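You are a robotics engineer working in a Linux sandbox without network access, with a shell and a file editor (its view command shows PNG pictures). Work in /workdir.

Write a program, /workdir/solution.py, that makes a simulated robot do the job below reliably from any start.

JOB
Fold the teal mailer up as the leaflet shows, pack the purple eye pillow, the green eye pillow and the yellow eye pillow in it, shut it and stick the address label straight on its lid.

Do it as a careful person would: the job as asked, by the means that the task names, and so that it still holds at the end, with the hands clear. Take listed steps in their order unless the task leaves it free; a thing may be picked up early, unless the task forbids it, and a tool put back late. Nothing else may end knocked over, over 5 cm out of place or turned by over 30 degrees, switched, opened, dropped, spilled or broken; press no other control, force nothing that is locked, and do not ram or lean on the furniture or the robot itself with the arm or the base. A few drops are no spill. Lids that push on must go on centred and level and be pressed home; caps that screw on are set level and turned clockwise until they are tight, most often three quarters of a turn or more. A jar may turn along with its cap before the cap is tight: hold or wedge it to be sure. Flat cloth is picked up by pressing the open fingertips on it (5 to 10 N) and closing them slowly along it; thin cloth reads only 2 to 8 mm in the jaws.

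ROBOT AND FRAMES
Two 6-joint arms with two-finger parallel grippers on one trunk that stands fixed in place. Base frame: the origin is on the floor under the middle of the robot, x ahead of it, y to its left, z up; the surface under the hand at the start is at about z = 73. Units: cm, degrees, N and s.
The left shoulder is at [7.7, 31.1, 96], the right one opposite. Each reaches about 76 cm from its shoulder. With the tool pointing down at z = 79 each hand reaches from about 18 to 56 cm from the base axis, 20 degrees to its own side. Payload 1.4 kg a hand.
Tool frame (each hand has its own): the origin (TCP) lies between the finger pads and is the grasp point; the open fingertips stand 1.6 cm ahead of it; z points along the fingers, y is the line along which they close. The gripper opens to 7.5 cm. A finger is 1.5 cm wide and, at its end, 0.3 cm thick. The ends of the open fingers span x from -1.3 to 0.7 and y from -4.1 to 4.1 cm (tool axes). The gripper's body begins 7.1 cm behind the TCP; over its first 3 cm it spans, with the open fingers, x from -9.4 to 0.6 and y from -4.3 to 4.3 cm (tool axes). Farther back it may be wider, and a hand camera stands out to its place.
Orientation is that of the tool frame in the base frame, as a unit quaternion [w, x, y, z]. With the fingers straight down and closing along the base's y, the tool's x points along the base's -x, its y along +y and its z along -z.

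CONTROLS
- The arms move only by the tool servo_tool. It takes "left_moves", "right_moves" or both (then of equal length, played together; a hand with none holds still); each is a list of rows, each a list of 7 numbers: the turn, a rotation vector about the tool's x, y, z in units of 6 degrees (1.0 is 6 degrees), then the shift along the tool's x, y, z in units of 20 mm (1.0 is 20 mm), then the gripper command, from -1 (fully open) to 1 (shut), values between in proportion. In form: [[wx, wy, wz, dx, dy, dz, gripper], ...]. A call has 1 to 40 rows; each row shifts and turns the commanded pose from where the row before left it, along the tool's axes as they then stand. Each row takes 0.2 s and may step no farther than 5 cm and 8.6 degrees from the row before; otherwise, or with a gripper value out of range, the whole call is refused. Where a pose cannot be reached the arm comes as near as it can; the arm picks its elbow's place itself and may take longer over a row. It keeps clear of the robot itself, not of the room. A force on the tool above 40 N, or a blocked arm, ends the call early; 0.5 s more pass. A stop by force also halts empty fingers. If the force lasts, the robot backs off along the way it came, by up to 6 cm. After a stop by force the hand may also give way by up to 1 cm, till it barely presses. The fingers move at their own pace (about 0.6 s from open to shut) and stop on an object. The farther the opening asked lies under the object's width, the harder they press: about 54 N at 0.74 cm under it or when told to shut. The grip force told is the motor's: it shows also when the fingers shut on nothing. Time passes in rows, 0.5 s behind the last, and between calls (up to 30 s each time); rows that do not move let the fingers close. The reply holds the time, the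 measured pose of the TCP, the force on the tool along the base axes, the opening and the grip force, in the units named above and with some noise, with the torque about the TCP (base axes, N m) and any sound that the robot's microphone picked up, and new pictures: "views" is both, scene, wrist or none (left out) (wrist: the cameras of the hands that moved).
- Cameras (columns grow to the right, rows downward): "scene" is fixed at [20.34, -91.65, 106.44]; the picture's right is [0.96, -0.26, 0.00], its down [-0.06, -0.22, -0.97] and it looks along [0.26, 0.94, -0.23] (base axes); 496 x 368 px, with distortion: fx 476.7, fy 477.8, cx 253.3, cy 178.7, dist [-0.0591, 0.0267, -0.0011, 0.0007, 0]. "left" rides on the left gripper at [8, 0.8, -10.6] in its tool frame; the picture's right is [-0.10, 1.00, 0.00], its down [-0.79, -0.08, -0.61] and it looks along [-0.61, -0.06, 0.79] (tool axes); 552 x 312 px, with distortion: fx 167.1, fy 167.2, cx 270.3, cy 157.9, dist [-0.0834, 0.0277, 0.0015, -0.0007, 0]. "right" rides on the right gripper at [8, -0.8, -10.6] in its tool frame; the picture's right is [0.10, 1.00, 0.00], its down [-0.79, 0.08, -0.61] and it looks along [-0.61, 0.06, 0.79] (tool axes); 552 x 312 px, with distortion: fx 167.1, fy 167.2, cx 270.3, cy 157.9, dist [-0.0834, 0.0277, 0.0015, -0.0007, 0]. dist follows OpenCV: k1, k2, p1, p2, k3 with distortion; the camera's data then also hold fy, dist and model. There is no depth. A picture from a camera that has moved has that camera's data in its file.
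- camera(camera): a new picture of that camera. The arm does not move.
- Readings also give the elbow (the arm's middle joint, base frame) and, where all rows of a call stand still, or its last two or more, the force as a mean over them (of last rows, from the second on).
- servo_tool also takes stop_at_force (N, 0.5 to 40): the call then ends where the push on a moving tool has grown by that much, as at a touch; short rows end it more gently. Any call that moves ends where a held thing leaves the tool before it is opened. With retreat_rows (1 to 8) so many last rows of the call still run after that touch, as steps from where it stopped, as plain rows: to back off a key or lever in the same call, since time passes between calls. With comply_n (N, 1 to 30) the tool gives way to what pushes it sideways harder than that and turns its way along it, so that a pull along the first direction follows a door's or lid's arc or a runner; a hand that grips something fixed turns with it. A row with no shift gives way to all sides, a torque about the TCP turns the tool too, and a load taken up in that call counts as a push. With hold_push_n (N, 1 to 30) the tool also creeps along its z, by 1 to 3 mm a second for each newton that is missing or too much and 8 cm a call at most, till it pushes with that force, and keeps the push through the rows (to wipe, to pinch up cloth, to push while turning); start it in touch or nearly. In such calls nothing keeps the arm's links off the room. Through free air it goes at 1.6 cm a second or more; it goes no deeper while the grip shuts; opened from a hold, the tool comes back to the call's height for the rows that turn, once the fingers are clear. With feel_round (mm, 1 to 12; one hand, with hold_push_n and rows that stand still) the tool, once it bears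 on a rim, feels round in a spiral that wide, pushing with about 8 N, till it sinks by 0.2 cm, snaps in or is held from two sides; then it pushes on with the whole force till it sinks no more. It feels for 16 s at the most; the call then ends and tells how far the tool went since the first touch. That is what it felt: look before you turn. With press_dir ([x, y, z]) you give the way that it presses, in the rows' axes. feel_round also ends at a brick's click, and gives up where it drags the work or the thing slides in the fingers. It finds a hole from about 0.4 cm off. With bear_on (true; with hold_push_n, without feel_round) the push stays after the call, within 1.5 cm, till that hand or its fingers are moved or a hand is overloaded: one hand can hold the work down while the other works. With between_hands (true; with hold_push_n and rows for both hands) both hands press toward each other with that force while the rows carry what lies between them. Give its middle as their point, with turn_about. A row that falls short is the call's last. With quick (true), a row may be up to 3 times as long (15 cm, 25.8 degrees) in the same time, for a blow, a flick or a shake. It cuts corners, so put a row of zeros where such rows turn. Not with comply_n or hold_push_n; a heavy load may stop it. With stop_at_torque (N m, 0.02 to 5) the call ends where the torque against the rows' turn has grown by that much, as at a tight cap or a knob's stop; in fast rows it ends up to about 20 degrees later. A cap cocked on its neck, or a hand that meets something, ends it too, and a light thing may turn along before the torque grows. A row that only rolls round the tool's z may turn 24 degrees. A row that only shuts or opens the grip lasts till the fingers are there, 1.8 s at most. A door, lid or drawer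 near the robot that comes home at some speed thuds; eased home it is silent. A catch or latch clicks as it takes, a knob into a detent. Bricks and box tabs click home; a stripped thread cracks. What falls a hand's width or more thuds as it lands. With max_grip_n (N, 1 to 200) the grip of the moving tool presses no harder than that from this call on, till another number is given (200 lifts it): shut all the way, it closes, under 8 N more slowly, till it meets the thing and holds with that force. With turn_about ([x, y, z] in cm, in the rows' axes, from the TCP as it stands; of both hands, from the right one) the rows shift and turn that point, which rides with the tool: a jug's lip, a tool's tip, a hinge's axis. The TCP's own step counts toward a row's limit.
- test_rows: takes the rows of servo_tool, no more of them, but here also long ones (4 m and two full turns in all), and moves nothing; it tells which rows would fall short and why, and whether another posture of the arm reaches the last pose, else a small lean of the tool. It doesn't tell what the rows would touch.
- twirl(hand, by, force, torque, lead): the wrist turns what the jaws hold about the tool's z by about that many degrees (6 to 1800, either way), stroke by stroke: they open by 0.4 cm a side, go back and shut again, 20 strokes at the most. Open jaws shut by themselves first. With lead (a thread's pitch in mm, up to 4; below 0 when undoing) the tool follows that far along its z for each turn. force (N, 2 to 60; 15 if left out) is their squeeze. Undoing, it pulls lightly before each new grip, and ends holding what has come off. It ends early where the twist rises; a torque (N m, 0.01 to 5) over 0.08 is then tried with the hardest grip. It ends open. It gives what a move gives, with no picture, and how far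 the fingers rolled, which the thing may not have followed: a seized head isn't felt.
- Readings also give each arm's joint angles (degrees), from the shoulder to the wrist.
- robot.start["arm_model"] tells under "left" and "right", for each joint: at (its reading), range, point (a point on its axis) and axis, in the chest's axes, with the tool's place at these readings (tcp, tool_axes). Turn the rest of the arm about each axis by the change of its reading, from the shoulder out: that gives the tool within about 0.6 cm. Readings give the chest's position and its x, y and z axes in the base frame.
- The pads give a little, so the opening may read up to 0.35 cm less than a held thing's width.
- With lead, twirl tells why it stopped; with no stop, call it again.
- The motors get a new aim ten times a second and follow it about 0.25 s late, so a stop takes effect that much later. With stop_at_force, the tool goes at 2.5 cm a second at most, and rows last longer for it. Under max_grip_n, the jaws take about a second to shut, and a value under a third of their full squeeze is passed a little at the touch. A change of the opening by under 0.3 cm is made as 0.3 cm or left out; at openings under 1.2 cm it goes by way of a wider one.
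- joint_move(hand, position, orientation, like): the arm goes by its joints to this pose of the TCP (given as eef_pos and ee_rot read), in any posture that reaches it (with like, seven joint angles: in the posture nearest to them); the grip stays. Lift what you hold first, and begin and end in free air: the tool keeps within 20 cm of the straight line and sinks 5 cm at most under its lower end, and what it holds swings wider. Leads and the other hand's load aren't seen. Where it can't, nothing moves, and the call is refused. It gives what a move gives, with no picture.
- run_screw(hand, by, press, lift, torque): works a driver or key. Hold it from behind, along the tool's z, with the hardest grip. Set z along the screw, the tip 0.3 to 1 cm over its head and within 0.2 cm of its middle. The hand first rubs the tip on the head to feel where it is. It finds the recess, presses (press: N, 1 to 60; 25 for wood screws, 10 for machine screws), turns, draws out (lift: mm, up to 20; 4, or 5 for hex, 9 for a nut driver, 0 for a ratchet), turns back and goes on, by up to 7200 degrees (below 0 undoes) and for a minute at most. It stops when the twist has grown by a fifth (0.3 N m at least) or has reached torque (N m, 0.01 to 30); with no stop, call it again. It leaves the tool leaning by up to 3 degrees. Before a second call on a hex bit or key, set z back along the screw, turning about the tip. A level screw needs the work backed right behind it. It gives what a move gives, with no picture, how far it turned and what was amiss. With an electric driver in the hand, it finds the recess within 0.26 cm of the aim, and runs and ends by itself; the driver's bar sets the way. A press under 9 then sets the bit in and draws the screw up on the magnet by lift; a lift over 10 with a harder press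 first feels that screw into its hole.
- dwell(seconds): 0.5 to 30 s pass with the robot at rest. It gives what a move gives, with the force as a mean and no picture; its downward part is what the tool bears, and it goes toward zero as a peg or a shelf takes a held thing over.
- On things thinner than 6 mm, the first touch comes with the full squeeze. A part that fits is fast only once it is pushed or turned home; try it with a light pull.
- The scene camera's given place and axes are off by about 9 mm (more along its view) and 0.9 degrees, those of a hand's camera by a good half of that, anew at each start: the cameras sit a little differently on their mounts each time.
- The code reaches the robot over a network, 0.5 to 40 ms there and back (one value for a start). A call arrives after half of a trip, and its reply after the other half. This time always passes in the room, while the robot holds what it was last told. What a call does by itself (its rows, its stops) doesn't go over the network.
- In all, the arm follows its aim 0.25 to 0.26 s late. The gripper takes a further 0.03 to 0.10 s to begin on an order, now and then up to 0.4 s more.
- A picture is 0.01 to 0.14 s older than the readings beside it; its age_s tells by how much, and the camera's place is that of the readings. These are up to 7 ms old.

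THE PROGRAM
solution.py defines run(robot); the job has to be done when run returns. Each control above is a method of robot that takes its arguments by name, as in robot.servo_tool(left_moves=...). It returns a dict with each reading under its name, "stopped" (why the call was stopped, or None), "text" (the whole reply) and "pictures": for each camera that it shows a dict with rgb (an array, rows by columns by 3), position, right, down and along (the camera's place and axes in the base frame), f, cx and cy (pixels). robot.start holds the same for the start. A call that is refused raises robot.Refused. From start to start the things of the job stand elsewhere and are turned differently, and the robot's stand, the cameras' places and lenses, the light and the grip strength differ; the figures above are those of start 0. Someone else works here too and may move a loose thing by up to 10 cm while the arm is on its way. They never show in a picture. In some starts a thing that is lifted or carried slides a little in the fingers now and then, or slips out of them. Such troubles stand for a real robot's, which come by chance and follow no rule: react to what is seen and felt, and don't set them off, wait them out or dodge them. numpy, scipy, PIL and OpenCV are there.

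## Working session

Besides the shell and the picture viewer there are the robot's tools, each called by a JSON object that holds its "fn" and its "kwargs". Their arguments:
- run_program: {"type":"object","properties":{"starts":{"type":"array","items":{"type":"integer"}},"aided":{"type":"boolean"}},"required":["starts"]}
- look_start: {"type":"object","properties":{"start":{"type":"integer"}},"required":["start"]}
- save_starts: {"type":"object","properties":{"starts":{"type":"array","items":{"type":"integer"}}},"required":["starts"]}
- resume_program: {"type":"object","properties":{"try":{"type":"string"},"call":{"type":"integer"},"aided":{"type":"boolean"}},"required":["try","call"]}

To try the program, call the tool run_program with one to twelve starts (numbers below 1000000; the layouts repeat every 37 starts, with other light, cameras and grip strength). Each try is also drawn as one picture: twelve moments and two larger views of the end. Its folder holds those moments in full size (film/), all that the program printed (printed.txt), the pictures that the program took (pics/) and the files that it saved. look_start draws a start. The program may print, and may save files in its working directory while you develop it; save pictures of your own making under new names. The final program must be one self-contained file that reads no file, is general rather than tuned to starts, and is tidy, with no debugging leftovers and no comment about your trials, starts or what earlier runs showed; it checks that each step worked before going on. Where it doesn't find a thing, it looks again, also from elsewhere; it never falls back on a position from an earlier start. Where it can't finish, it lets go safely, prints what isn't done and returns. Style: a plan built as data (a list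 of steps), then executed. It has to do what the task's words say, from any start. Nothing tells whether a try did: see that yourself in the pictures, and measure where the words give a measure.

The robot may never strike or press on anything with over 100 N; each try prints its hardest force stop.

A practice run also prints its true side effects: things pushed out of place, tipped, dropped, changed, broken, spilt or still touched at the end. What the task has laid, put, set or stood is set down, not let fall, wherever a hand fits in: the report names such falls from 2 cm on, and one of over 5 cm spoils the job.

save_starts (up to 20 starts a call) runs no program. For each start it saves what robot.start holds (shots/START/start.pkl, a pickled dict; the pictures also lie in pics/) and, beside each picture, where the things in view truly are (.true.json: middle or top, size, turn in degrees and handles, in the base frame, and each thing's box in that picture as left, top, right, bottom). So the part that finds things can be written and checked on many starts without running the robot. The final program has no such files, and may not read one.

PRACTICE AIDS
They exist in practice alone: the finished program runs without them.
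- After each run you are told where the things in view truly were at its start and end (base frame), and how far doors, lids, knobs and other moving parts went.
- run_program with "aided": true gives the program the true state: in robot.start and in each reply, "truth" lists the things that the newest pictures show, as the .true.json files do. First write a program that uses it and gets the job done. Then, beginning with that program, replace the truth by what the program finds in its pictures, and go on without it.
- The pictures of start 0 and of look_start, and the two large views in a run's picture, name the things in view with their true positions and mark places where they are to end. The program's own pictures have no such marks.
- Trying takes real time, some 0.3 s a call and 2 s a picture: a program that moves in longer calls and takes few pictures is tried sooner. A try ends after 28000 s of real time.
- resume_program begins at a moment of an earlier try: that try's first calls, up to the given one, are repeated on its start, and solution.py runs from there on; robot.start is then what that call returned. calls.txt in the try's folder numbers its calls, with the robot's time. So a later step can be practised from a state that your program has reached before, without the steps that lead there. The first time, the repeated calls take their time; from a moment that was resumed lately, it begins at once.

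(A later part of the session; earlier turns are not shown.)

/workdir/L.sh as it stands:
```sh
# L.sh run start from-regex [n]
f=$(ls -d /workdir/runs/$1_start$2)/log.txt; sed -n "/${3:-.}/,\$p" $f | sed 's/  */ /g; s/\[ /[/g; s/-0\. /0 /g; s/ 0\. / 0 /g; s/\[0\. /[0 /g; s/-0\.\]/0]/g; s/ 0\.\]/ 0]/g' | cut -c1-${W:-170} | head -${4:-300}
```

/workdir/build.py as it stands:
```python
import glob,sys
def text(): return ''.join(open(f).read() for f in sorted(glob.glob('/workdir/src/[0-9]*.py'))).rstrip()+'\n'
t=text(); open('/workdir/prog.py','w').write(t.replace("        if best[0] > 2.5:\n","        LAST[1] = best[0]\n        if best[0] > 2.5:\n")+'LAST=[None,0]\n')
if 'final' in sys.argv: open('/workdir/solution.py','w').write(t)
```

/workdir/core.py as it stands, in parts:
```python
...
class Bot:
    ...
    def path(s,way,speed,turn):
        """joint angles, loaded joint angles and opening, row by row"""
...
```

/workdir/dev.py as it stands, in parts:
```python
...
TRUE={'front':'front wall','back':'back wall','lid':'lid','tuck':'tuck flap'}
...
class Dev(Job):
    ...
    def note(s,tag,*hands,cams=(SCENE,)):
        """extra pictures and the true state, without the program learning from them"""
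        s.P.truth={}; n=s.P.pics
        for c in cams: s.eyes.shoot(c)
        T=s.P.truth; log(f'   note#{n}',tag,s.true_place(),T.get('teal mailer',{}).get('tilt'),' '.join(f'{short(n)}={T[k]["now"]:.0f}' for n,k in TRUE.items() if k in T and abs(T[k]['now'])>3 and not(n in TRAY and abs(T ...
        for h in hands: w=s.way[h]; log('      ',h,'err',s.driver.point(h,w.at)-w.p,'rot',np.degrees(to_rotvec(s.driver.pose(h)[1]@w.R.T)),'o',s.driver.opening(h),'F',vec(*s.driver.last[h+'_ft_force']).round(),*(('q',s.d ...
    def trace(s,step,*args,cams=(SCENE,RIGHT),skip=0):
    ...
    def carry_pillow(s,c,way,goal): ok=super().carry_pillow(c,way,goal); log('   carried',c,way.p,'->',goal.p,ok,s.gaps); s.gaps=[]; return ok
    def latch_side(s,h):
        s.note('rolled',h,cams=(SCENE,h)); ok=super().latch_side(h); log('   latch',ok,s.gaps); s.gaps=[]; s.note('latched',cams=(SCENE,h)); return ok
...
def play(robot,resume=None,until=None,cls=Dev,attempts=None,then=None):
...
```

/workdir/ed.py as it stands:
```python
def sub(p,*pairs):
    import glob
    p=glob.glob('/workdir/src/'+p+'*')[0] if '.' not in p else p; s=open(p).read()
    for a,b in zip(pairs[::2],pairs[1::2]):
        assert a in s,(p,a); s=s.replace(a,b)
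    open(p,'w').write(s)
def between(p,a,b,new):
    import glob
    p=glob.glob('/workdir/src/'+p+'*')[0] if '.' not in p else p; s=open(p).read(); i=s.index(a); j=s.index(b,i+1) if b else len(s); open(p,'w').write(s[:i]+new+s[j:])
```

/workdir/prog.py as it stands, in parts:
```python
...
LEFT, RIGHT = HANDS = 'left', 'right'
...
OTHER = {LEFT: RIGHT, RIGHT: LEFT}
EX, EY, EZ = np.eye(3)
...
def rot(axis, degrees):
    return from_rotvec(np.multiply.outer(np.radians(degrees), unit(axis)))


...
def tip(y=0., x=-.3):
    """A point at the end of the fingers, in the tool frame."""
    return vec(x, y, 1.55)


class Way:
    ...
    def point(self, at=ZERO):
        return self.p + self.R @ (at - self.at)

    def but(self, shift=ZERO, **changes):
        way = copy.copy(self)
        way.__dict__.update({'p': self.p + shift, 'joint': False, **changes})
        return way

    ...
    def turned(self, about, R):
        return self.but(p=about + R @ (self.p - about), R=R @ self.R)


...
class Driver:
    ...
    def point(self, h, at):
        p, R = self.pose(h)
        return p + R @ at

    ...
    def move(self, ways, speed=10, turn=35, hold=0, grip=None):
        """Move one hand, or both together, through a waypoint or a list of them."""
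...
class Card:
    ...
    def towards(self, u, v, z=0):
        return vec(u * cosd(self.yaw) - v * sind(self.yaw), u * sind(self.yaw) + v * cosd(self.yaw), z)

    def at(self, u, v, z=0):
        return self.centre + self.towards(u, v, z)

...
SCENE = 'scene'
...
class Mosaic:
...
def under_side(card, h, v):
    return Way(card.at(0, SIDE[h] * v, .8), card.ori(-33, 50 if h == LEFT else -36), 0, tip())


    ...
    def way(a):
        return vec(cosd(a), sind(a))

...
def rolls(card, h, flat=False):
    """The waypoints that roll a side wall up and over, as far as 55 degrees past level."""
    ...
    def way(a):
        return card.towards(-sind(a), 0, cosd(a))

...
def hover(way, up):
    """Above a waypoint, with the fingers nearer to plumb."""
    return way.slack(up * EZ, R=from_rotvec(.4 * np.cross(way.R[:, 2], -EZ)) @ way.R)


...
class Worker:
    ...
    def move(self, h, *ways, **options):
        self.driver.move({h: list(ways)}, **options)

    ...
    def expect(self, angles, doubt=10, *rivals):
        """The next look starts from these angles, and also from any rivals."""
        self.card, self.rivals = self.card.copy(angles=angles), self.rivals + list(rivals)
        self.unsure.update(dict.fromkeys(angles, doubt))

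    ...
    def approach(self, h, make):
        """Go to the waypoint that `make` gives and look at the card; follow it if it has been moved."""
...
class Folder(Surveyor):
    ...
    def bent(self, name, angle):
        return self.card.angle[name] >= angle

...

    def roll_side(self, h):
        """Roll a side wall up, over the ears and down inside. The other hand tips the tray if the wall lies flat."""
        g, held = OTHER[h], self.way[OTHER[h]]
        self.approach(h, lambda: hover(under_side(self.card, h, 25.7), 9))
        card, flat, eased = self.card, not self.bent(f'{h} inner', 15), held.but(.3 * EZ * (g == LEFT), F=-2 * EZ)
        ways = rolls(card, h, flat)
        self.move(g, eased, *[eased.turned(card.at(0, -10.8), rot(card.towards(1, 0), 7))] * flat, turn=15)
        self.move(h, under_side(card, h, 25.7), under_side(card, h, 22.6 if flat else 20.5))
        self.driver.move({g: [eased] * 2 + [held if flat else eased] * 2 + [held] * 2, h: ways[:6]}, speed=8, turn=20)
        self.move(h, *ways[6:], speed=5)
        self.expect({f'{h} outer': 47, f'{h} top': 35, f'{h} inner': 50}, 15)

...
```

```bash
cd /workdir; cat > /tmp/e.py <<'E'
from ed import *
between('8b','    def roll_side','    def latch_side','''    def ease_ears(self):
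        """Let the walls lean out a little: an ear that bears on a flat side wall keeps it from rising."""
        pressed = self.driver.point(LEFT, tip())[2]
        self.move(LEFT, self.way[LEFT].but(F=-3 * EZ), hold=2, grip=8)
        for _ in range(4):
            lack = pressed + .65 - self.driver.point(LEFT, tip())[2]
            if lack > .1:
                self.move(LEFT, self.way[LEFT].but(lack * EZ))
        self.move(LEFT, self.way[LEFT].but(), hold=3, grip=200)

    def roll_side(self, h):
        """Roll a side wall up, over the ears and down inside. The other hand tips the tray if the wall lies flat."""
        g, held = OTHER[h], self.way[OTHER[h]]
        self.approach(h, lambda: hover(under_side(self.card, h, 25.7), 9))
        card, flat = self.card, not self.bent(f'{h} inner', 15)
        ways = rolls(card, h, flat)
        if g == LEFT:
            self.ease_ears()
        elif flat:
            tipped = held.turned(card.at(0, -10.8), rot(card.towards(1, 0), 7))
            self.move(g, held.but(F=-3 * EZ), tipped.but(F=-3 * EZ), turn=15)
        self.move(h, under_side(card, h, 25.7), under_side(card, h, 22.6 if flat else 20.5))
        if g == RIGHT:
            self.driver.move({g: [held.but(F=-3 * EZ), held], h: ways[:2]}, turn=15)
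        self.move(h, *ways[2 * (g == RIGHT):6], speed=8)
        if g == LEFT:
            self.move(g, held, speed=3, hold=1, grip=8)
            self.move(g, held, hold=3, grip=200)
        self.move(h, *ways[6:], speed=5)
        self.expect({f'{h} outer': 47, f'{h} top': 35, f'{h} inner': 50}, 15)

''')
sub('/workdir/dev.py',"(3 if 'ear' in n or 'left' in n else 0)","(3 if 'ear' in n or 'left' in n else 0.0)","for n,k in TRUE.items() if k in T and abs(T[k]['now'])>3 and","for n,k in TRUE.items() if k in T and abs(T[k]['now'])>3 and")
E
PYTHONPATH=. python3 /tmp/e.py; python3 build.py; cat > solution.py <<'E'
import sys; sys.path.insert(0,'/workdir')
from dev import *
def then(s):
    s.trace('roll_side',RIGHT,cams=(SCENE,RIGHT))
    s.trace('latch_side',RIGHT)
def run(robot): play(robot,resume=('097_start14',297),then=then)
E
grep -n "def note" -A6 dev.py | cut -c1-400
```

```text
52:    def note(s,tag,*hands,cams=(SCENE,)):
53-        """extra pictures and the true state, without the program learning from them"""
54-        s.P.truth={}; n=s.P.pics
55-        for c in cams: s.eyes.shoot(c)
56-        T=s.P.truth; log(f'   note#{n}',tag,s.true_place(),T.get('teal mailer',{}).get('tilt'),' '.join(f'{short(n)}={T[k]["now"]:.0f}' for n,k in TRUE.items() if k in T and abs(T[k]['now'])>3 and not(n in TRAY and abs(T[k]['now']-90)<(3 if 'ear' in n or 'left' in n else 0.0))))
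57-        for h in hands: w=s.way[h]; log('      ',h,'err',s.driver.point(h,w.at)-w.p,'rot',np.degrees(to_rotvec(s.driver.pose(h)[1]@w.R.T)),'o',s.driver.opening(h),'F',vec(*s.driver.last[h+'_ft_force']).round(),*(('q',s.driver.q(h).round()) if Arm.margin(s.driver.q(h))<10 else ()))
58-    def trace(s,step,*args,cams=(SCENE,RIGHT),skip=0):
```

{"fn": "resume_program", "kwargs": {"try": "097_start14", "call": 297, "aided": true}}

```text
start 14: the program ran to its end; ended at 471 s after 45 calls; force stops 0; side effects: order box is still touched; order box left front ear is still touched; order box right back ear is still touched; order box left back ear is still touched; picture: runs/100_start14/film.png
truly, at the start (base frame, cm): teal mailer middle [43.4, -1.7, 73.1], turned -124.0 degrees; eye pillow middle [34.2, 34.3, 73.9], turned -34.0 degrees; teal mailer inside top [43.7, -2.0, 73.3], turned -124.0 degrees; eye pillow middle [57.4, 36.8, 73.9], turned 136.0 degrees; eye pillow middle [68.7, 22.3, 73.9], turned 37.0 degrees; address label middle [51.5, -42.4, 80.5], turned -81.0 degrees; teal mailer left front ear middle [42.9, 14.9, 73.1], turned to -0.0 degrees (shut 90.0, open 0.0); teal mailer right front ear middle [27.7, -7.4, 73.1], turned to -0.0 degrees (shut 90.0, open 0.0); teal mailer front wall middle [35.2, 3.8, 73.1], turned to 0.0 degrees (shut 90.0, open 0.0); teal mailer right wall top middle [33.4, -16.4, 73.1], turned to 0.0 degrees (shut 90.0, open 0.0); teal mailer right outer wall middle [35.4, -13.4, 73.1], turned to 0.0 degrees (shut 90.0, open 0.0); teal mailer right inner wall middle [31.4, -19.3, 73.1], turned to 0.0 degrees (shut 90.0, open 0.0); teal mailer left outer wall middle [51.3, 9.9, 73.1], turned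 to 0.0 degrees (shut 90.0, open 0.0); teal mailer left wall top middle [53.3, 12.9, 73.1], turned to 0.0 degrees (shut 90.0, open 0.0); teal mailer left inner wall middle [55.3, 15.8, 73.1], turned to 0.0 degrees (shut 90.0, open 0.0); foam insert middle [41.7, 48.5, 75.3], turned -89.0 degrees
truly, at the end (base frame, cm): teal mailer middle [41.7, -7.9, 73.1], turned -89.0 degrees; eye pillow middle [34.2, 34.3, 73.9], turned -34.0 degrees; eye pillow middle [57.4, 36.8, 73.9], turned 136.0 degrees; eye pillow middle [68.7, 22.3, 73.9], turned 37.0 degrees; address label middle [51.5, -42.4, 80.5], turned -81.0 degrees; teal mailer right back ear middle [45.5, -18.4, 76.2], turned to 88.5 degrees (shut 90.0, open 0.0); teal mailer left outer wall middle [41.4, 6.2, 73.2], turned to 0.0 degrees (shut 90.0, open 0.0); teal mailer left back ear middle [45.0, 2.7, 76.2], turned to 89.7 degrees (shut 90.0, open 0.0); teal mailer left front ear middle [37.2, 2.5, 76.7], turned to 89.6 degrees (shut 90.0, open 0.0); teal mailer right front ear middle [37.7, -18.6, 76.7], turned to 87.4 degrees (shut 90.0, open 0.0); teal mailer right outer wall middle [42.0, -22.0, 73.2], turned to 1.0 degrees (shut 90.0, open 0.0); teal mailer left wall top middle [41.3, 9.8, 73.2], turned to 0.0 degrees (shut 90.0, open 0.0); teal mailer right wall top middle [42.1, -25.6, 73.3], turned to 0.8 degrees (shut 90.0, open 0.0); teal mailer right inner wall middle [42.1, -26.9, 76.3], turned to 69.1 degrees (shut 90.0, open 0.0); teal mailer right lid wing middle [48.5, -19.9, 86.3], turned to -4.6 degrees (shut 90.0, open 0.0); teal mailer left inner wall middle [41.2, 13.3, 73.2], turned to -0.0 degrees (shut 90.0, open 0.0)
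truly, parts that move: teal mailer left front ear turns from 90 (shut) to 0 (open) degrees: -0 at the start, -0 to 89.7 on the way, 89.6 at the end; teal mailer right front ear turns from 90 (shut) to 0 (open) degrees: -0 at the start, -0 to 87.9 on the way, 87.4 at the end; teal mailer front wall turns from 90 (shut) to 0 (open) degrees: 0 at the start, 0 to 86.6 on the way, 85.7 at the end; teal mailer right wall top turns from 90 (shut) to 0 (open) degrees: 0 at the start, 0 to 10.4 on the way, 0.8 at the end; teal mailer right outer wall turns from 90 (shut) to 0 (open) degrees: 0 at the start, 0 to 7.5 on the way, 1 at the end; teal mailer right inner wall turns from 90 (shut) to 0 (open) degrees: 0 at the start, 0 to 101.3 on the way, 69.1 at the end; teal mailer left outer wall turns from 90 (shut) to 0 (open) degrees: 0 at the start, 0 to 0 on the way, 0 at the end; teal mailer left wall top turns from 90 (shut) to 0 (open) degrees: 0 at the start, 0 to 0 on the way, 0 at the end
```

```bash
cd /workdir; W=200 sh L.sh 100 14
```

```text
 note#0 roll_side 1 [40.9 -7.7 0.6] 0 front=87 back=92 Lw=16 Ri=42
 right err [-0.2 -0.3 -0.1] rot [-0.1 0.2 -0.2] o 0.0 F [2. -1. -1.]
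 look#2 r 209/14 [41.1 -7.7 1.2] err [0.2 0 0.6] front=87(81) back=92 Lfe=90 Lbe=90 Lw=16 Ri=42(47) 
 note#4 roll_side 2 [40.9 -7.7 0.6] 0 front=86 back=92 Lw=16 Ri=42
 left err [-0.8 0.3 -0.5] rot [0.9 1.4 0.1] o 0.28 F [-1. 1. 4.]
 note#6 roll_side 3 [40.9 -7.7 0.6] 0 front=86 back=92 Lw=16 Ri=42
 left err [-0.8 0.4 -0.8] rot [1.1 1.6 0.2] o 0.28 F [0 0 0]
 note#8 roll_side 4 [40.9 -7.7 0.6] 0 front=86 back=91 Lw=16 Ri=42
 left err [-0.8 0.5 -0.9] rot [1.3 1.9 0.2] o 0.28 F [0 1. 0]
 note#10 roll_side 5 [40.9 -7.7 0.6] 0 front=86 back=91 Lw=16 Ri=42
 left err [-0.9 0.5 -1.1] rot [1.3 2. 0.2] o 0.28 F [0 0 1.]
 note#12 roll_side 6 [40.8 -7.6 1.6] 0 front=86 back=91 Lw=16 Ri=42
 left err [-0.9 0.6 -1.1] rot [1.5 2.1 0.1] o 0.28 F [0 -1. 0]
 note#14 roll_side 7 [40.8 -7.6 1.6] 0 front=86 back=91 Lw=16 Ri=42
 left err [-1. 0.6 -1.1] rot [1.4 2.2 0 ] o 0.22 F [1. -1. 1.]
 note#16 roll_side 8 [40.8 -7.6 1.6] 0 front=86 Ri=51
 right err [0.2 -0.3 0 ] rot [-0.4 -0.1 -0.3] o 0.0 F [1. -1. -1.]
 note#18 roll_side 9 [40.8 -7.5 1.6] 0 Ro=8 Rt=10 Ri=101 Rw=-5
 right err [0.3 -0.5 -0.2] rot [-1.1 -0.6 -0.9] o 6.5 F [0 -3. 2.]
 note#20 roll_side 10 [40.6 -7.3 1.6] 0 Ro=6 Rt=10 Ri=100 Rw=-5
 left err [-1.5 0.7 -0.9] rot [1.5 3.5 0 ] o 0.28 F [0 0 15.]
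 note#22 roll_side 11 [40.6 -7.3 1.6] 0 Ro=6 Rt=10 Ri=100 Rw=-5
 left err [-1.5 0.7 -0.9] rot [1.4 3.5 0.2] o 0.22 F [-2. 3. 15.]
 note#24 roll_side 12 [40.6 -7.3 1.6] 0 Ri=69 Rw=-5
 right err [-1.2 0.1 -0.8] rot [0.1 2.3 1. ] o 3.22 F [-1. 1. 1.]
 note#26 rolled [40.6 -7.3 1.6] 0 Ri=69 Rw=-5
 right err [-1.2 0.1 -0.8] rot [0.1 2.3 1. ] o 3.22 F [-1. 1. 1.]
 note#28 latch_side 1 [40.6 -7.4 0.6] 0 Ri=69 Rw=-5
 right err [-0.2 0.3 -0.2] rot [0.2 0.6 0.9] o 0.22 F [1. 2. 0]
 latch False [0.22, 0.22]
 note#30 latched [40.6 -7.4 0.6] 0 Ri=69 Rw=-5
```

```bash
cd /workdir; ls; wc -l src/*; cat src/8b_fold.py
```

```text
L.sh
P.py
S.sh
__pycache__
ba.py
box.py
build.py
cal.py
cal2.py
cam.py
colfit.py
core.py
crop.py
design.py
dev.py
dp.py
dry.py
dry2.py
dryall.sh
ed.py
ex.py
fit.py
fitk.py
flat.py
kin.py
last.sh
lay.py
lg.sh
lib.py
mock.py
mont.py
old
ops.py
pics
poses.pkl
prog.py
runs
shots
show.py
solution.py
src
start0
t1.py
t2.py
t3.py
t4.py
t5.py
t6.py
t7.py
t8.py
t9.py
tab.py
tab2.py
tips.py
tt.py
v
viz.py
world.py
   127 src/1_geometry.py
   298 src/2_arms.py
   123 src/3_card.py
   268 src/4_sight.py
   115 src/5_eyes.py
   102 src/6_things.py
   299 src/7a_poses.py
   184 src/7b_moves.py
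   225 src/8a_survey.py
   328 src/8b_fold.py
   233 src/8c_finish.py
    70 src/9_plan.py
  2372 total
# ---------------------------------------------------------------- folding the tray

class Folder(Surveyor):
    """Folds the walls. A step that finds its work done already returns at once."""

    def bent(self, name, angle):
        return self.card.angle[name] >= angle

    def check(self, h, angles, *least, doubt=10):
        """Look whether the creases rest at about these angles, and at least at those given after them."""
        self.expect(angles, doubt, {name: self.card.angle[name] for name in angles})
        if not self.look(h):
            self.inspect(h)
        for name, low in zip(angles, least):
            self.require_bent(name, low)

    def shift(self, h, part):
        """Slide the card, which the hand holds, to the site for a part of the work."""
        moved, way = self.card.copy(self.sites[part]), self.way[h]
        if (np.abs(moved.place() - self.card.place()) < (1.5, 1.5, 4)).all():
            return
        goal = way.turned(self.card.centre, rot(EZ, moved.yaw - self.card.yaw)).but(moved.centre - self.card.centre)
        self.move(h, goal, speed=5, turn=12)
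        self.card = moved

    def hold_down(self, u, v, tilts, force):
        self.approach(RIGHT, lambda: pin(self.card, u, v, *tilts).but(11 * EZ))
        way = pin(self.card, u, v, *tilts)
        self.move(RIGHT, way.but(1.2 * EZ), way.but(.6 * EZ), way, way.but(F=-force * EZ), speed=15)

    def pinch_up(self, h, way, length, turns):
        """Pinch a flat panel between its crease and its edge and roll the hand; False if the edge slips off."""
        def standing(p, o):
            return way.but(p=p, at=vec(way.at[0], np.sign(way.at[1]) * (o / 2 + .15), way.at[2]))

        out = unit(way.R[:, 1] * (1, 1, 0)) * -np.sign(way.at[1])
        axis, p = np.cross(out, EZ), way.p + out * (way.o - length - .6)
        self.move(h, way.but(2 * EZ), way.but(EZ), speed=15)
        self.driver.settle(h, .2)
        self.move(h, way, way.but(F=-13 * EZ, T=-.3 * axis), speed=4, hold=1)
        for n, turn in enumerate(turns):
            self.move(h, standing(p, length - .1).but(o=0, F=-13 * EZ, T=-.3 * axis * (n == 0)), hold=8, grip=8)
            held = self.gap(h, length - .2)
            p = self.driver.point(h, standing(p, held).at)
            for a, give in ((14, .8), (turn, 1.5)):
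                if self.gap(h, held) > max(held - give, length - 1.5):
                    self.move(h, standing(p, held).but(R=rot(axis, a) @ way.R, o=0, F=-14 * EZ), turn=20)
            if self.gap(h, held) < max(held, length - .5) - 1.5:
                self.lift(h, 2 * EZ)
                self.move(h, way.but(5 * EZ), grip=200)
                return False
            self.driver.wait(3)
            p = p - .3 * out
            self.move(h, standing(p, 7.5).but(R=self.way[h].R, o=7.5, F=-4 * EZ), hold=1, grip=200)
            self.move(h, standing(p, 7.5).but(o=7.5, F=-4 * EZ), standing(p, 7.5).but(o=7.5, F=-12 * EZ))
        self.lift(h, 8 * EZ)
        return True

    def prise(self, h, name, us, v, length, tilts, turns, enough):
        """Raise a panel so far that a finger gets under it."""
        def make(u, tilt):
            return flat_pinch(self.card, u, v, length, self.card.ori(tilt), min(7.5, length + 1.3))

        def pressed(*choice):
            return [rolled(self.card, make(*choice), a).but(F=-14 * EZ) for a in (0, turns[-1])]

        for _ in range(5):
            if self.bent(name, enough):
                return
            choice, _ = self.choose(h, pressed, us, tilts)
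            self.approach(h, lambda: make(*choice).but(9 * EZ))
            raised = self.pinch_up(h, make(*choice), length, turns)
            self.check(h, {name: .55 * turns[-1] - 6 if raised else self.card.angle[name]}, doubt=6)
        self.require_bent(name, enough)

    def lay_straight(self):
        """Draw the flat card to its site by the right inner wall."""
        if np.abs(self.card.place() - self.sites['flat']).max() < 1.5:
            return
        there = self.card.copy(self.sites['flat'])
        grip, _ = self.choose(RIGHT, lambda *c: inner_handle(self.card, *c) + inner_handle(there, *c),
                              [np.clip(self.card.angle['right inner'] - 2, 20, 27)], (45, 58, 70),
                              (-15, -25, 0, -35, 12, 25), (0, -4.5, 4.5))
        self.approach(RIGHT, lambda: inner_handle(self.card, *grip)[0].but(6 * EZ))
        self.move(RIGHT, *inner_handle(self.card, *grip), hold=3, grip=200)
        self.require_grip(RIGHT, 'inner wall')
        self.shift(RIGHT, 'flat')
        self.require_grip(RIGHT, 'inner wall')
        before, around, _ = inner_handle(self.card, *grip)
        self.move(RIGHT, around, hold=1)
        self.move(RIGHT, before, before.but(6 * EZ))
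        self.check(RIGHT, {'right inner': 28})
        self.require(norm(self.card.place()[:2] - self.sites['flat'][:2]) < 3, 'the mailer has not followed the hand')

    def onto_lid(self):
        self.approach(LEFT, lambda: round_lid(self.card, self.card.angle['back'])[0])
        self.move(LEFT, *round_lid(self.card, self.card.angle['back']))

    def off_lid(self, a):
        far, near = round_lid(self.card, a)
        self.move(LEFT, near, hold=1)
        self.move(LEFT, far)

    def raise_back(self):
        """Get under the left wing and lift the lid, and the back wall with it, right over."""
        self.hold_down(-3.5, -9.2, (-12, -50), 20)
        self.approach(LEFT, lambda: under_wing(self.card, 16.7).but(9 * EZ))
        self.move(LEFT, under_wing(self.card, 16.7), under_wing(self.card, 11), speed=6)
        self.move(LEFT, under_lid(self.card, 8), hold=3)
        self.move(LEFT, *(under_lid(self.card, a) for a in (16, 25, 35, 45, 55)), speed=6)
        self.move(LEFT, *(under_lid(self.card, a) for a in range(66, 147, 10)), speed=8)
        self.move(LEFT, *(under_lid(self.card, a, 70) for a in (115, 100, 85, 70)), speed=8)
        self.off_lid(68)
        self.lift(RIGHT, 11 * EZ)
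        self.check(LEFT, {'back': 69, 'lid': 0, 'left wing': 15}, 45)

    def crease_back(self):
        """Press the back wall nearly flat, so that it springs back to nearly upright."""
        self.hold_down(-5.2, -14.8, (5, -35), 22)
        a = min(self.card.angle['back'] - 10, 65)
        self.go(LEFT, behind_wall(self.card, a, 180, out=8))
        self.move(LEFT, behind_wall(self.card, a, 180), *(behind_wall(self.card, a, 72) for a in range(70, 141, 10)),
                  speed=8)
        for a, push in ((148, 5), (152, 11), (156, 16)):
            self.move(LEFT, behind_wall(self.card, a, 0, push), speed=4, hold=2)
        self.move(LEFT, *(behind_wall(self.card, a, 90) for a in (145, 132, 119, 106, 93, 80, 72)),
                  behind_wall(self.card, 72, 180, out=8), speed=9)
        self.lift(RIGHT, 11 * EZ)
        self.expect({'left back ear': -12, 'right back ear': -12, 'right wing': -4}, 6)
        self.check(LEFT, {'back': 80}, 72, doubt=6)

    def carry_by_lid(self):
        self.onto_lid()
        a = self.card.angle['back']
        way = under_lid(self.card, a, 180, 0, 0)
        self.move(LEFT, way.but(o=2.5, at=tip(.9)))
        self.move(LEFT, way, hold=2, grip=200)
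        self.require_grip(LEFT, 'lid')
        self.shift(LEFT, 'front')
        self.require_grip(LEFT, 'lid')
        self.off_lid(a)
        self.check(LEFT, {'back': a}, 65, doubt=4)

    def over_front(self):
        """The right hand's rear finger comes to stand on the base, with the other one before the front wall."""
        self.approach(RIGHT, lambda: wall_clamp(self.card, 7.5, 0, -5.9).but(11 * EZ))
        way = wall_clamp(self.card, 7.5, 0, -5.9)
        self.move(RIGHT, way.but(4.5 * EZ), way.but(EZ), way, way.but(F=-11 * EZ), speed=14)

    def raise_front(self):
        """Lift the front wall by its left ear, and hand it over to the right hand."""
        self.prise(LEFT, 'left front ear', [-9.5], 10.5, 6.02, [0], [40], 9)
        self.go(LEFT, ear_handle(self.card, 0, 2.2, 5).but(7 * EZ))
        self.hold_down(.5, -6, (-22, -25), 21)
        self.look(LEFT, aim=LEFT)
        self.move(LEFT, *(ear_handle(self.card, 0, 2.2, out).but(.5 * EZ) for out in (5, 0)))
        self.move(LEFT, ear_handle(self.card, 0), hold=4, grip=15)
        self.require_grip(LEFT, 'front ear')
        self.expect({'front': 35, 'left front ear': 28}, 8)
        self.move(LEFT, *(ear_handle(self.card, a) for a in range(10, 71, 10)), speed=5)
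        self.driver.wait(3)
        self.move(LEFT, ear_handle(self.card, 35).slack())
        self.lift(RIGHT, 11 * EZ)
        self.over_front()
        self.require_grip(LEFT, 'front ear')
        self.move(LEFT, *(ear_handle(self.card, a) for a in (46, 58, 70)), speed=6)
        self.move(RIGHT, wall_clamp(self.card, 3.2, 11), hold=2)
        self.move(LEFT, ear_handle(self.card, 68, 3), ear_handle(self.card, 68, 3, 5).but(1.5 * EZ), grip=200)
        self.move(LEFT, hover(self.way[LEFT], 7), speed=14)
        self.expect({'left front ear': 16}, 6)

    def clamp_front(self):
        """Shut the right hand on the front wall: it comes upright between the fingers."""
        if self.bent('front', 25):
            self.over_front()
        else:
            self.raise_front()
        self.move(RIGHT, *(wall_clamp(self.card, o) for o in np.arange(self.way[RIGHT].o - .4, 1.8, -.4)),
                  wall_clamp(self.card, 0, 11, -6.65), hold=4, grip=200)
        self.move(RIGHT, self.way[RIGHT].but(F=-17 * EZ))
        self.require_grip(RIGHT, 'front wall')
        self.accept(RIGHT)
        self.expect({'front': 87}, 4)

    def fold_ear(self, h, wall):
        """Push an ear right over, so that it springs back to about a right angle."""
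        name, back = f'{h} {wall} ear', wall == 'back'
        if self.bent(name, 76):
            return
        start = -26 if self.card.angle[name] < 50 else 5
        self.approach(h, lambda: hover(beside_ear(self.card, h, wall, start), 6 if back else 3))
        ways = [behind_ear(self.card, h, wall, a) for a in (start, *np.linspace(start + 16, 165 if back else 152, 13))]
        self.move(h, beside_ear(self.card, h, wall, start), *ways, speed=7, hold=3)
        self.lift(h, self.card.towards(-1.5 if back else 1.5, 0, 7))
        self.check(h, {name: 84}, 60)

    def tap_back(self):
        """Freshen the back wall's crease."""
        self.onto_lid()
        self.move(LEFT, *(under_lid(self.card, a, 75, 6, 0) for a in (88, 100, 85)))
        self.off_lid(79)
        self.check(LEFT, {'back': 78}, 66, doubt=6)

    def hold_ears(self):
        """Pinch the tips of both left ears and draw them down to the base: that holds both walls upright."""
        def over():
            return ear_tips(self.card, self.card.angle['back'], 5).but(self.card.towards(-2, .5, 9))

        self.approach(LEFT, over)
        card, a = self.card, self.card.angle['back']
        way = ear_tips(card, a, 5).but(card.towards(0, .5))
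        self.move(LEFT, way.but(card.towards(-1, 0, 4)), way)
        self.driver.settle(LEFT, .2)
        self.move(LEFT, ear_tips(card, a, 1.3), hold=2)
        self.move(LEFT, ear_tips(card, a), hold=6, grip=8)
        self.move(LEFT, *(ear_tips(card, b, 0, 4) for b in np.linspace(a, 91, 4)[1:]), speed=3, hold=1)
        self.move(LEFT, ear_tips(card, 91, 0, 13).but(-.4 * EZ), speed=3, hold=1)
        self.move(LEFT, self.way[LEFT].but(), hold=3, grip=200)
        self.require_grip(LEFT, 'ears', .4, .3)
        self.move(RIGHT, self.way[RIGHT].slack(o=3), hold=2)
        self.lift(RIGHT, 10 * EZ)
        self.move(LEFT, ear_tips(card, 91).but(.1 * EZ))
        self.shift(LEFT, RIGHT)
        self.move(LEFT, self.way[LEFT].but(-.3 * EZ, F=-13 * EZ))
        self.expect({'back': 90, 'front': 87, 'left back ear': 90, 'left front ear': 90}, 5)

    def flatten_wing(self):
        """The wing that was raised for a finger is pushed flat again, out of the side wall's way."""
        if not self.bent('left wing', 7):
            return
        way = before_wing(self.card, 48)
        self.go(LEFT, way.but(self.card.towards(-2, 2, 2)))
        self.move(LEFT, way, *(before_wing(self.card, a) for a in (10, -15, -45)), speed=6, hold=2)
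        self.move(LEFT, before_wing(self.card, 0), way.but(self.card.towards(-1, 2)))
        self.expect({'left wing': 0}, 5)

    def ease_ears(self):
        """Let the walls lean out a little: an ear that bears on a flat side wall keeps it from rising."""
        pressed = self.driver.point(LEFT, tip())[2]
        self.move(LEFT, self.way[LEFT].but(F=-3 * EZ), hold=2, grip=8)
        for _ in range(4):
            lack = pressed + .65 - self.driver.point(LEFT, tip())[2]
            if lack > .1:
                self.move(LEFT, self.way[LEFT].but(lack * EZ))
        self.move(LEFT, self.way[LEFT].but(), hold=3, grip=200)

    def roll_side(self, h):
        """Roll a side wall up, over the ears and down inside. The other hand tips the tray if the wall lies flat."""
        g, held = OTHER[h], self.way[OTHER[h]]
        self.approach(h, lambda: hover(under_side(self.card, h, 25.7), 9))
        card, flat = self.card, not self.bent(f'{h} inner', 15)
        ways = rolls(card, h, flat)
        if g == LEFT:
            self.ease_ears()
        elif flat:
            tipped = held.turned(card.at(0, -10.8), rot(card.towards(1, 0), 7))
            self.move(g, held.but(F=-3 * EZ), tipped.but(F=-3 * EZ), turn=15)
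        self.move(h, under_side(card, h, 25.7), under_side(card, h, 22.6 if flat else 20.5))
        if g == RIGHT:
            self.driver.move({g: [held.but(F=-3 * EZ), held], h: ways[:2]}, turn=15)
        self.move(h, *ways[2 * (g == RIGHT):6], speed=8)
        if g == LEFT:
            self.move(g, held, speed=3, hold=1, grip=8)
            self.move(g, held, hold=3, grip=200)
        self.move(h, *ways[6:], speed=5)
        self.expect({f'{h} outer': 47, f'{h} top': 35, f'{h} inner': 50}, 15)

    def latch_side(self, h):
        """Shut the double wall and press it down; tells whether its tabs have clicked into the base."""
        def closing(o, z):
            return Way(self.card.at(1.9, SIDE[h] * 11, z), self.card.ori(-44), o, tip(SIDE[h] * o / 2))

        clicks, palm = self.driver.clicks, palm_on_side(self.card, h, 1.4)
        self.move(h, closing(2.6, 3.2), closing(1.7, 3.5), closing(0, 3.8).but(self.card.towards(0, -.5 * SIDE[h])),
                  hold=4, grip=35, speed=2)
        if 1.1 < self.gap(h, .9) < 2.3:
            self.move(h, self.way[h].but(.7 * EZ), hold=4, grip=200)
        if abs(self.gap(h, .9) - .9) > .35:
            return False
        self.move(h, self.way[h].but(o=1.4), hold=1)
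        self.move(h, palm, speed=4)
        for force in (14, 20, 25, 30, 35):
            locked = self.clicked(clicks)
            self.move(h, palm.but(F=-force * EZ), hold=2)
            self.move(h, self.way[h].but(o=0), hold=3, grip=35)
            if locked or norm(self.driver.force(h)) > 28:
                break
        self.move(h, palm.but(.8 * EZ, o=0))
        self.move(h, palm.but(.8 * EZ, o=2.5), hold=2, grip=200)
        return self.clicked(clicks)

    def lock_side(self, h):
        for _ in range(3):
            self.roll_side(h)
            if self.latch_side(h):
                return self.expect(ROLLED[h], 2)
            self.off_side(h)
        raise Trouble(f'the {h} side wall does not lock')

    def clicked(self, before):
        return self.driver.clicks > before

    def grip_side(self, u, z, tilt):
        """The right hand, which stands round the right wall, takes hold of it."""
        way = side_grip(self.card, RIGHT, u, z, tilt, 2.6)
        self.move(RIGHT, way.but(EZ), way)
        self.move(RIGHT, way.but(o=0), hold=3, grip=200)
        self.require_grip(RIGHT, 'side wall', .95, .35)

    def slide_tray(self, part, force):
        self.move(RIGHT, self.way[RIGHT].but(F=-EZ))
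        self.shift(RIGHT, part)
        self.move(RIGHT, self.way[RIGHT].but(F=-force * EZ))
        self.require_grip(RIGHT, 'side wall', .95, .35)

    def take_tray(self, part, u, z, tilt, force):
        """Slide the tray to a site by its right wall, and keep it pressed to the table there."""
        self.approach(RIGHT, lambda: side_grip(self.card, RIGHT, u, 3, tilt, 2.6).but(self.card.towards(-2, 0, 7)))
        self.grip_side(u, z, tilt)
        self.slide_tray(part, force)

    def off_side(self, h):
        way, o = self.way[h].slack(), min(self.driver.opening(h) + 2, 7.5)
        self.move(h, way)
        self.move(h, way.but(o=o), hold=1, grip=200)
        self.move(h, way.but(self.card.towards(-4, 0, 9), o=o), speed=14)
```

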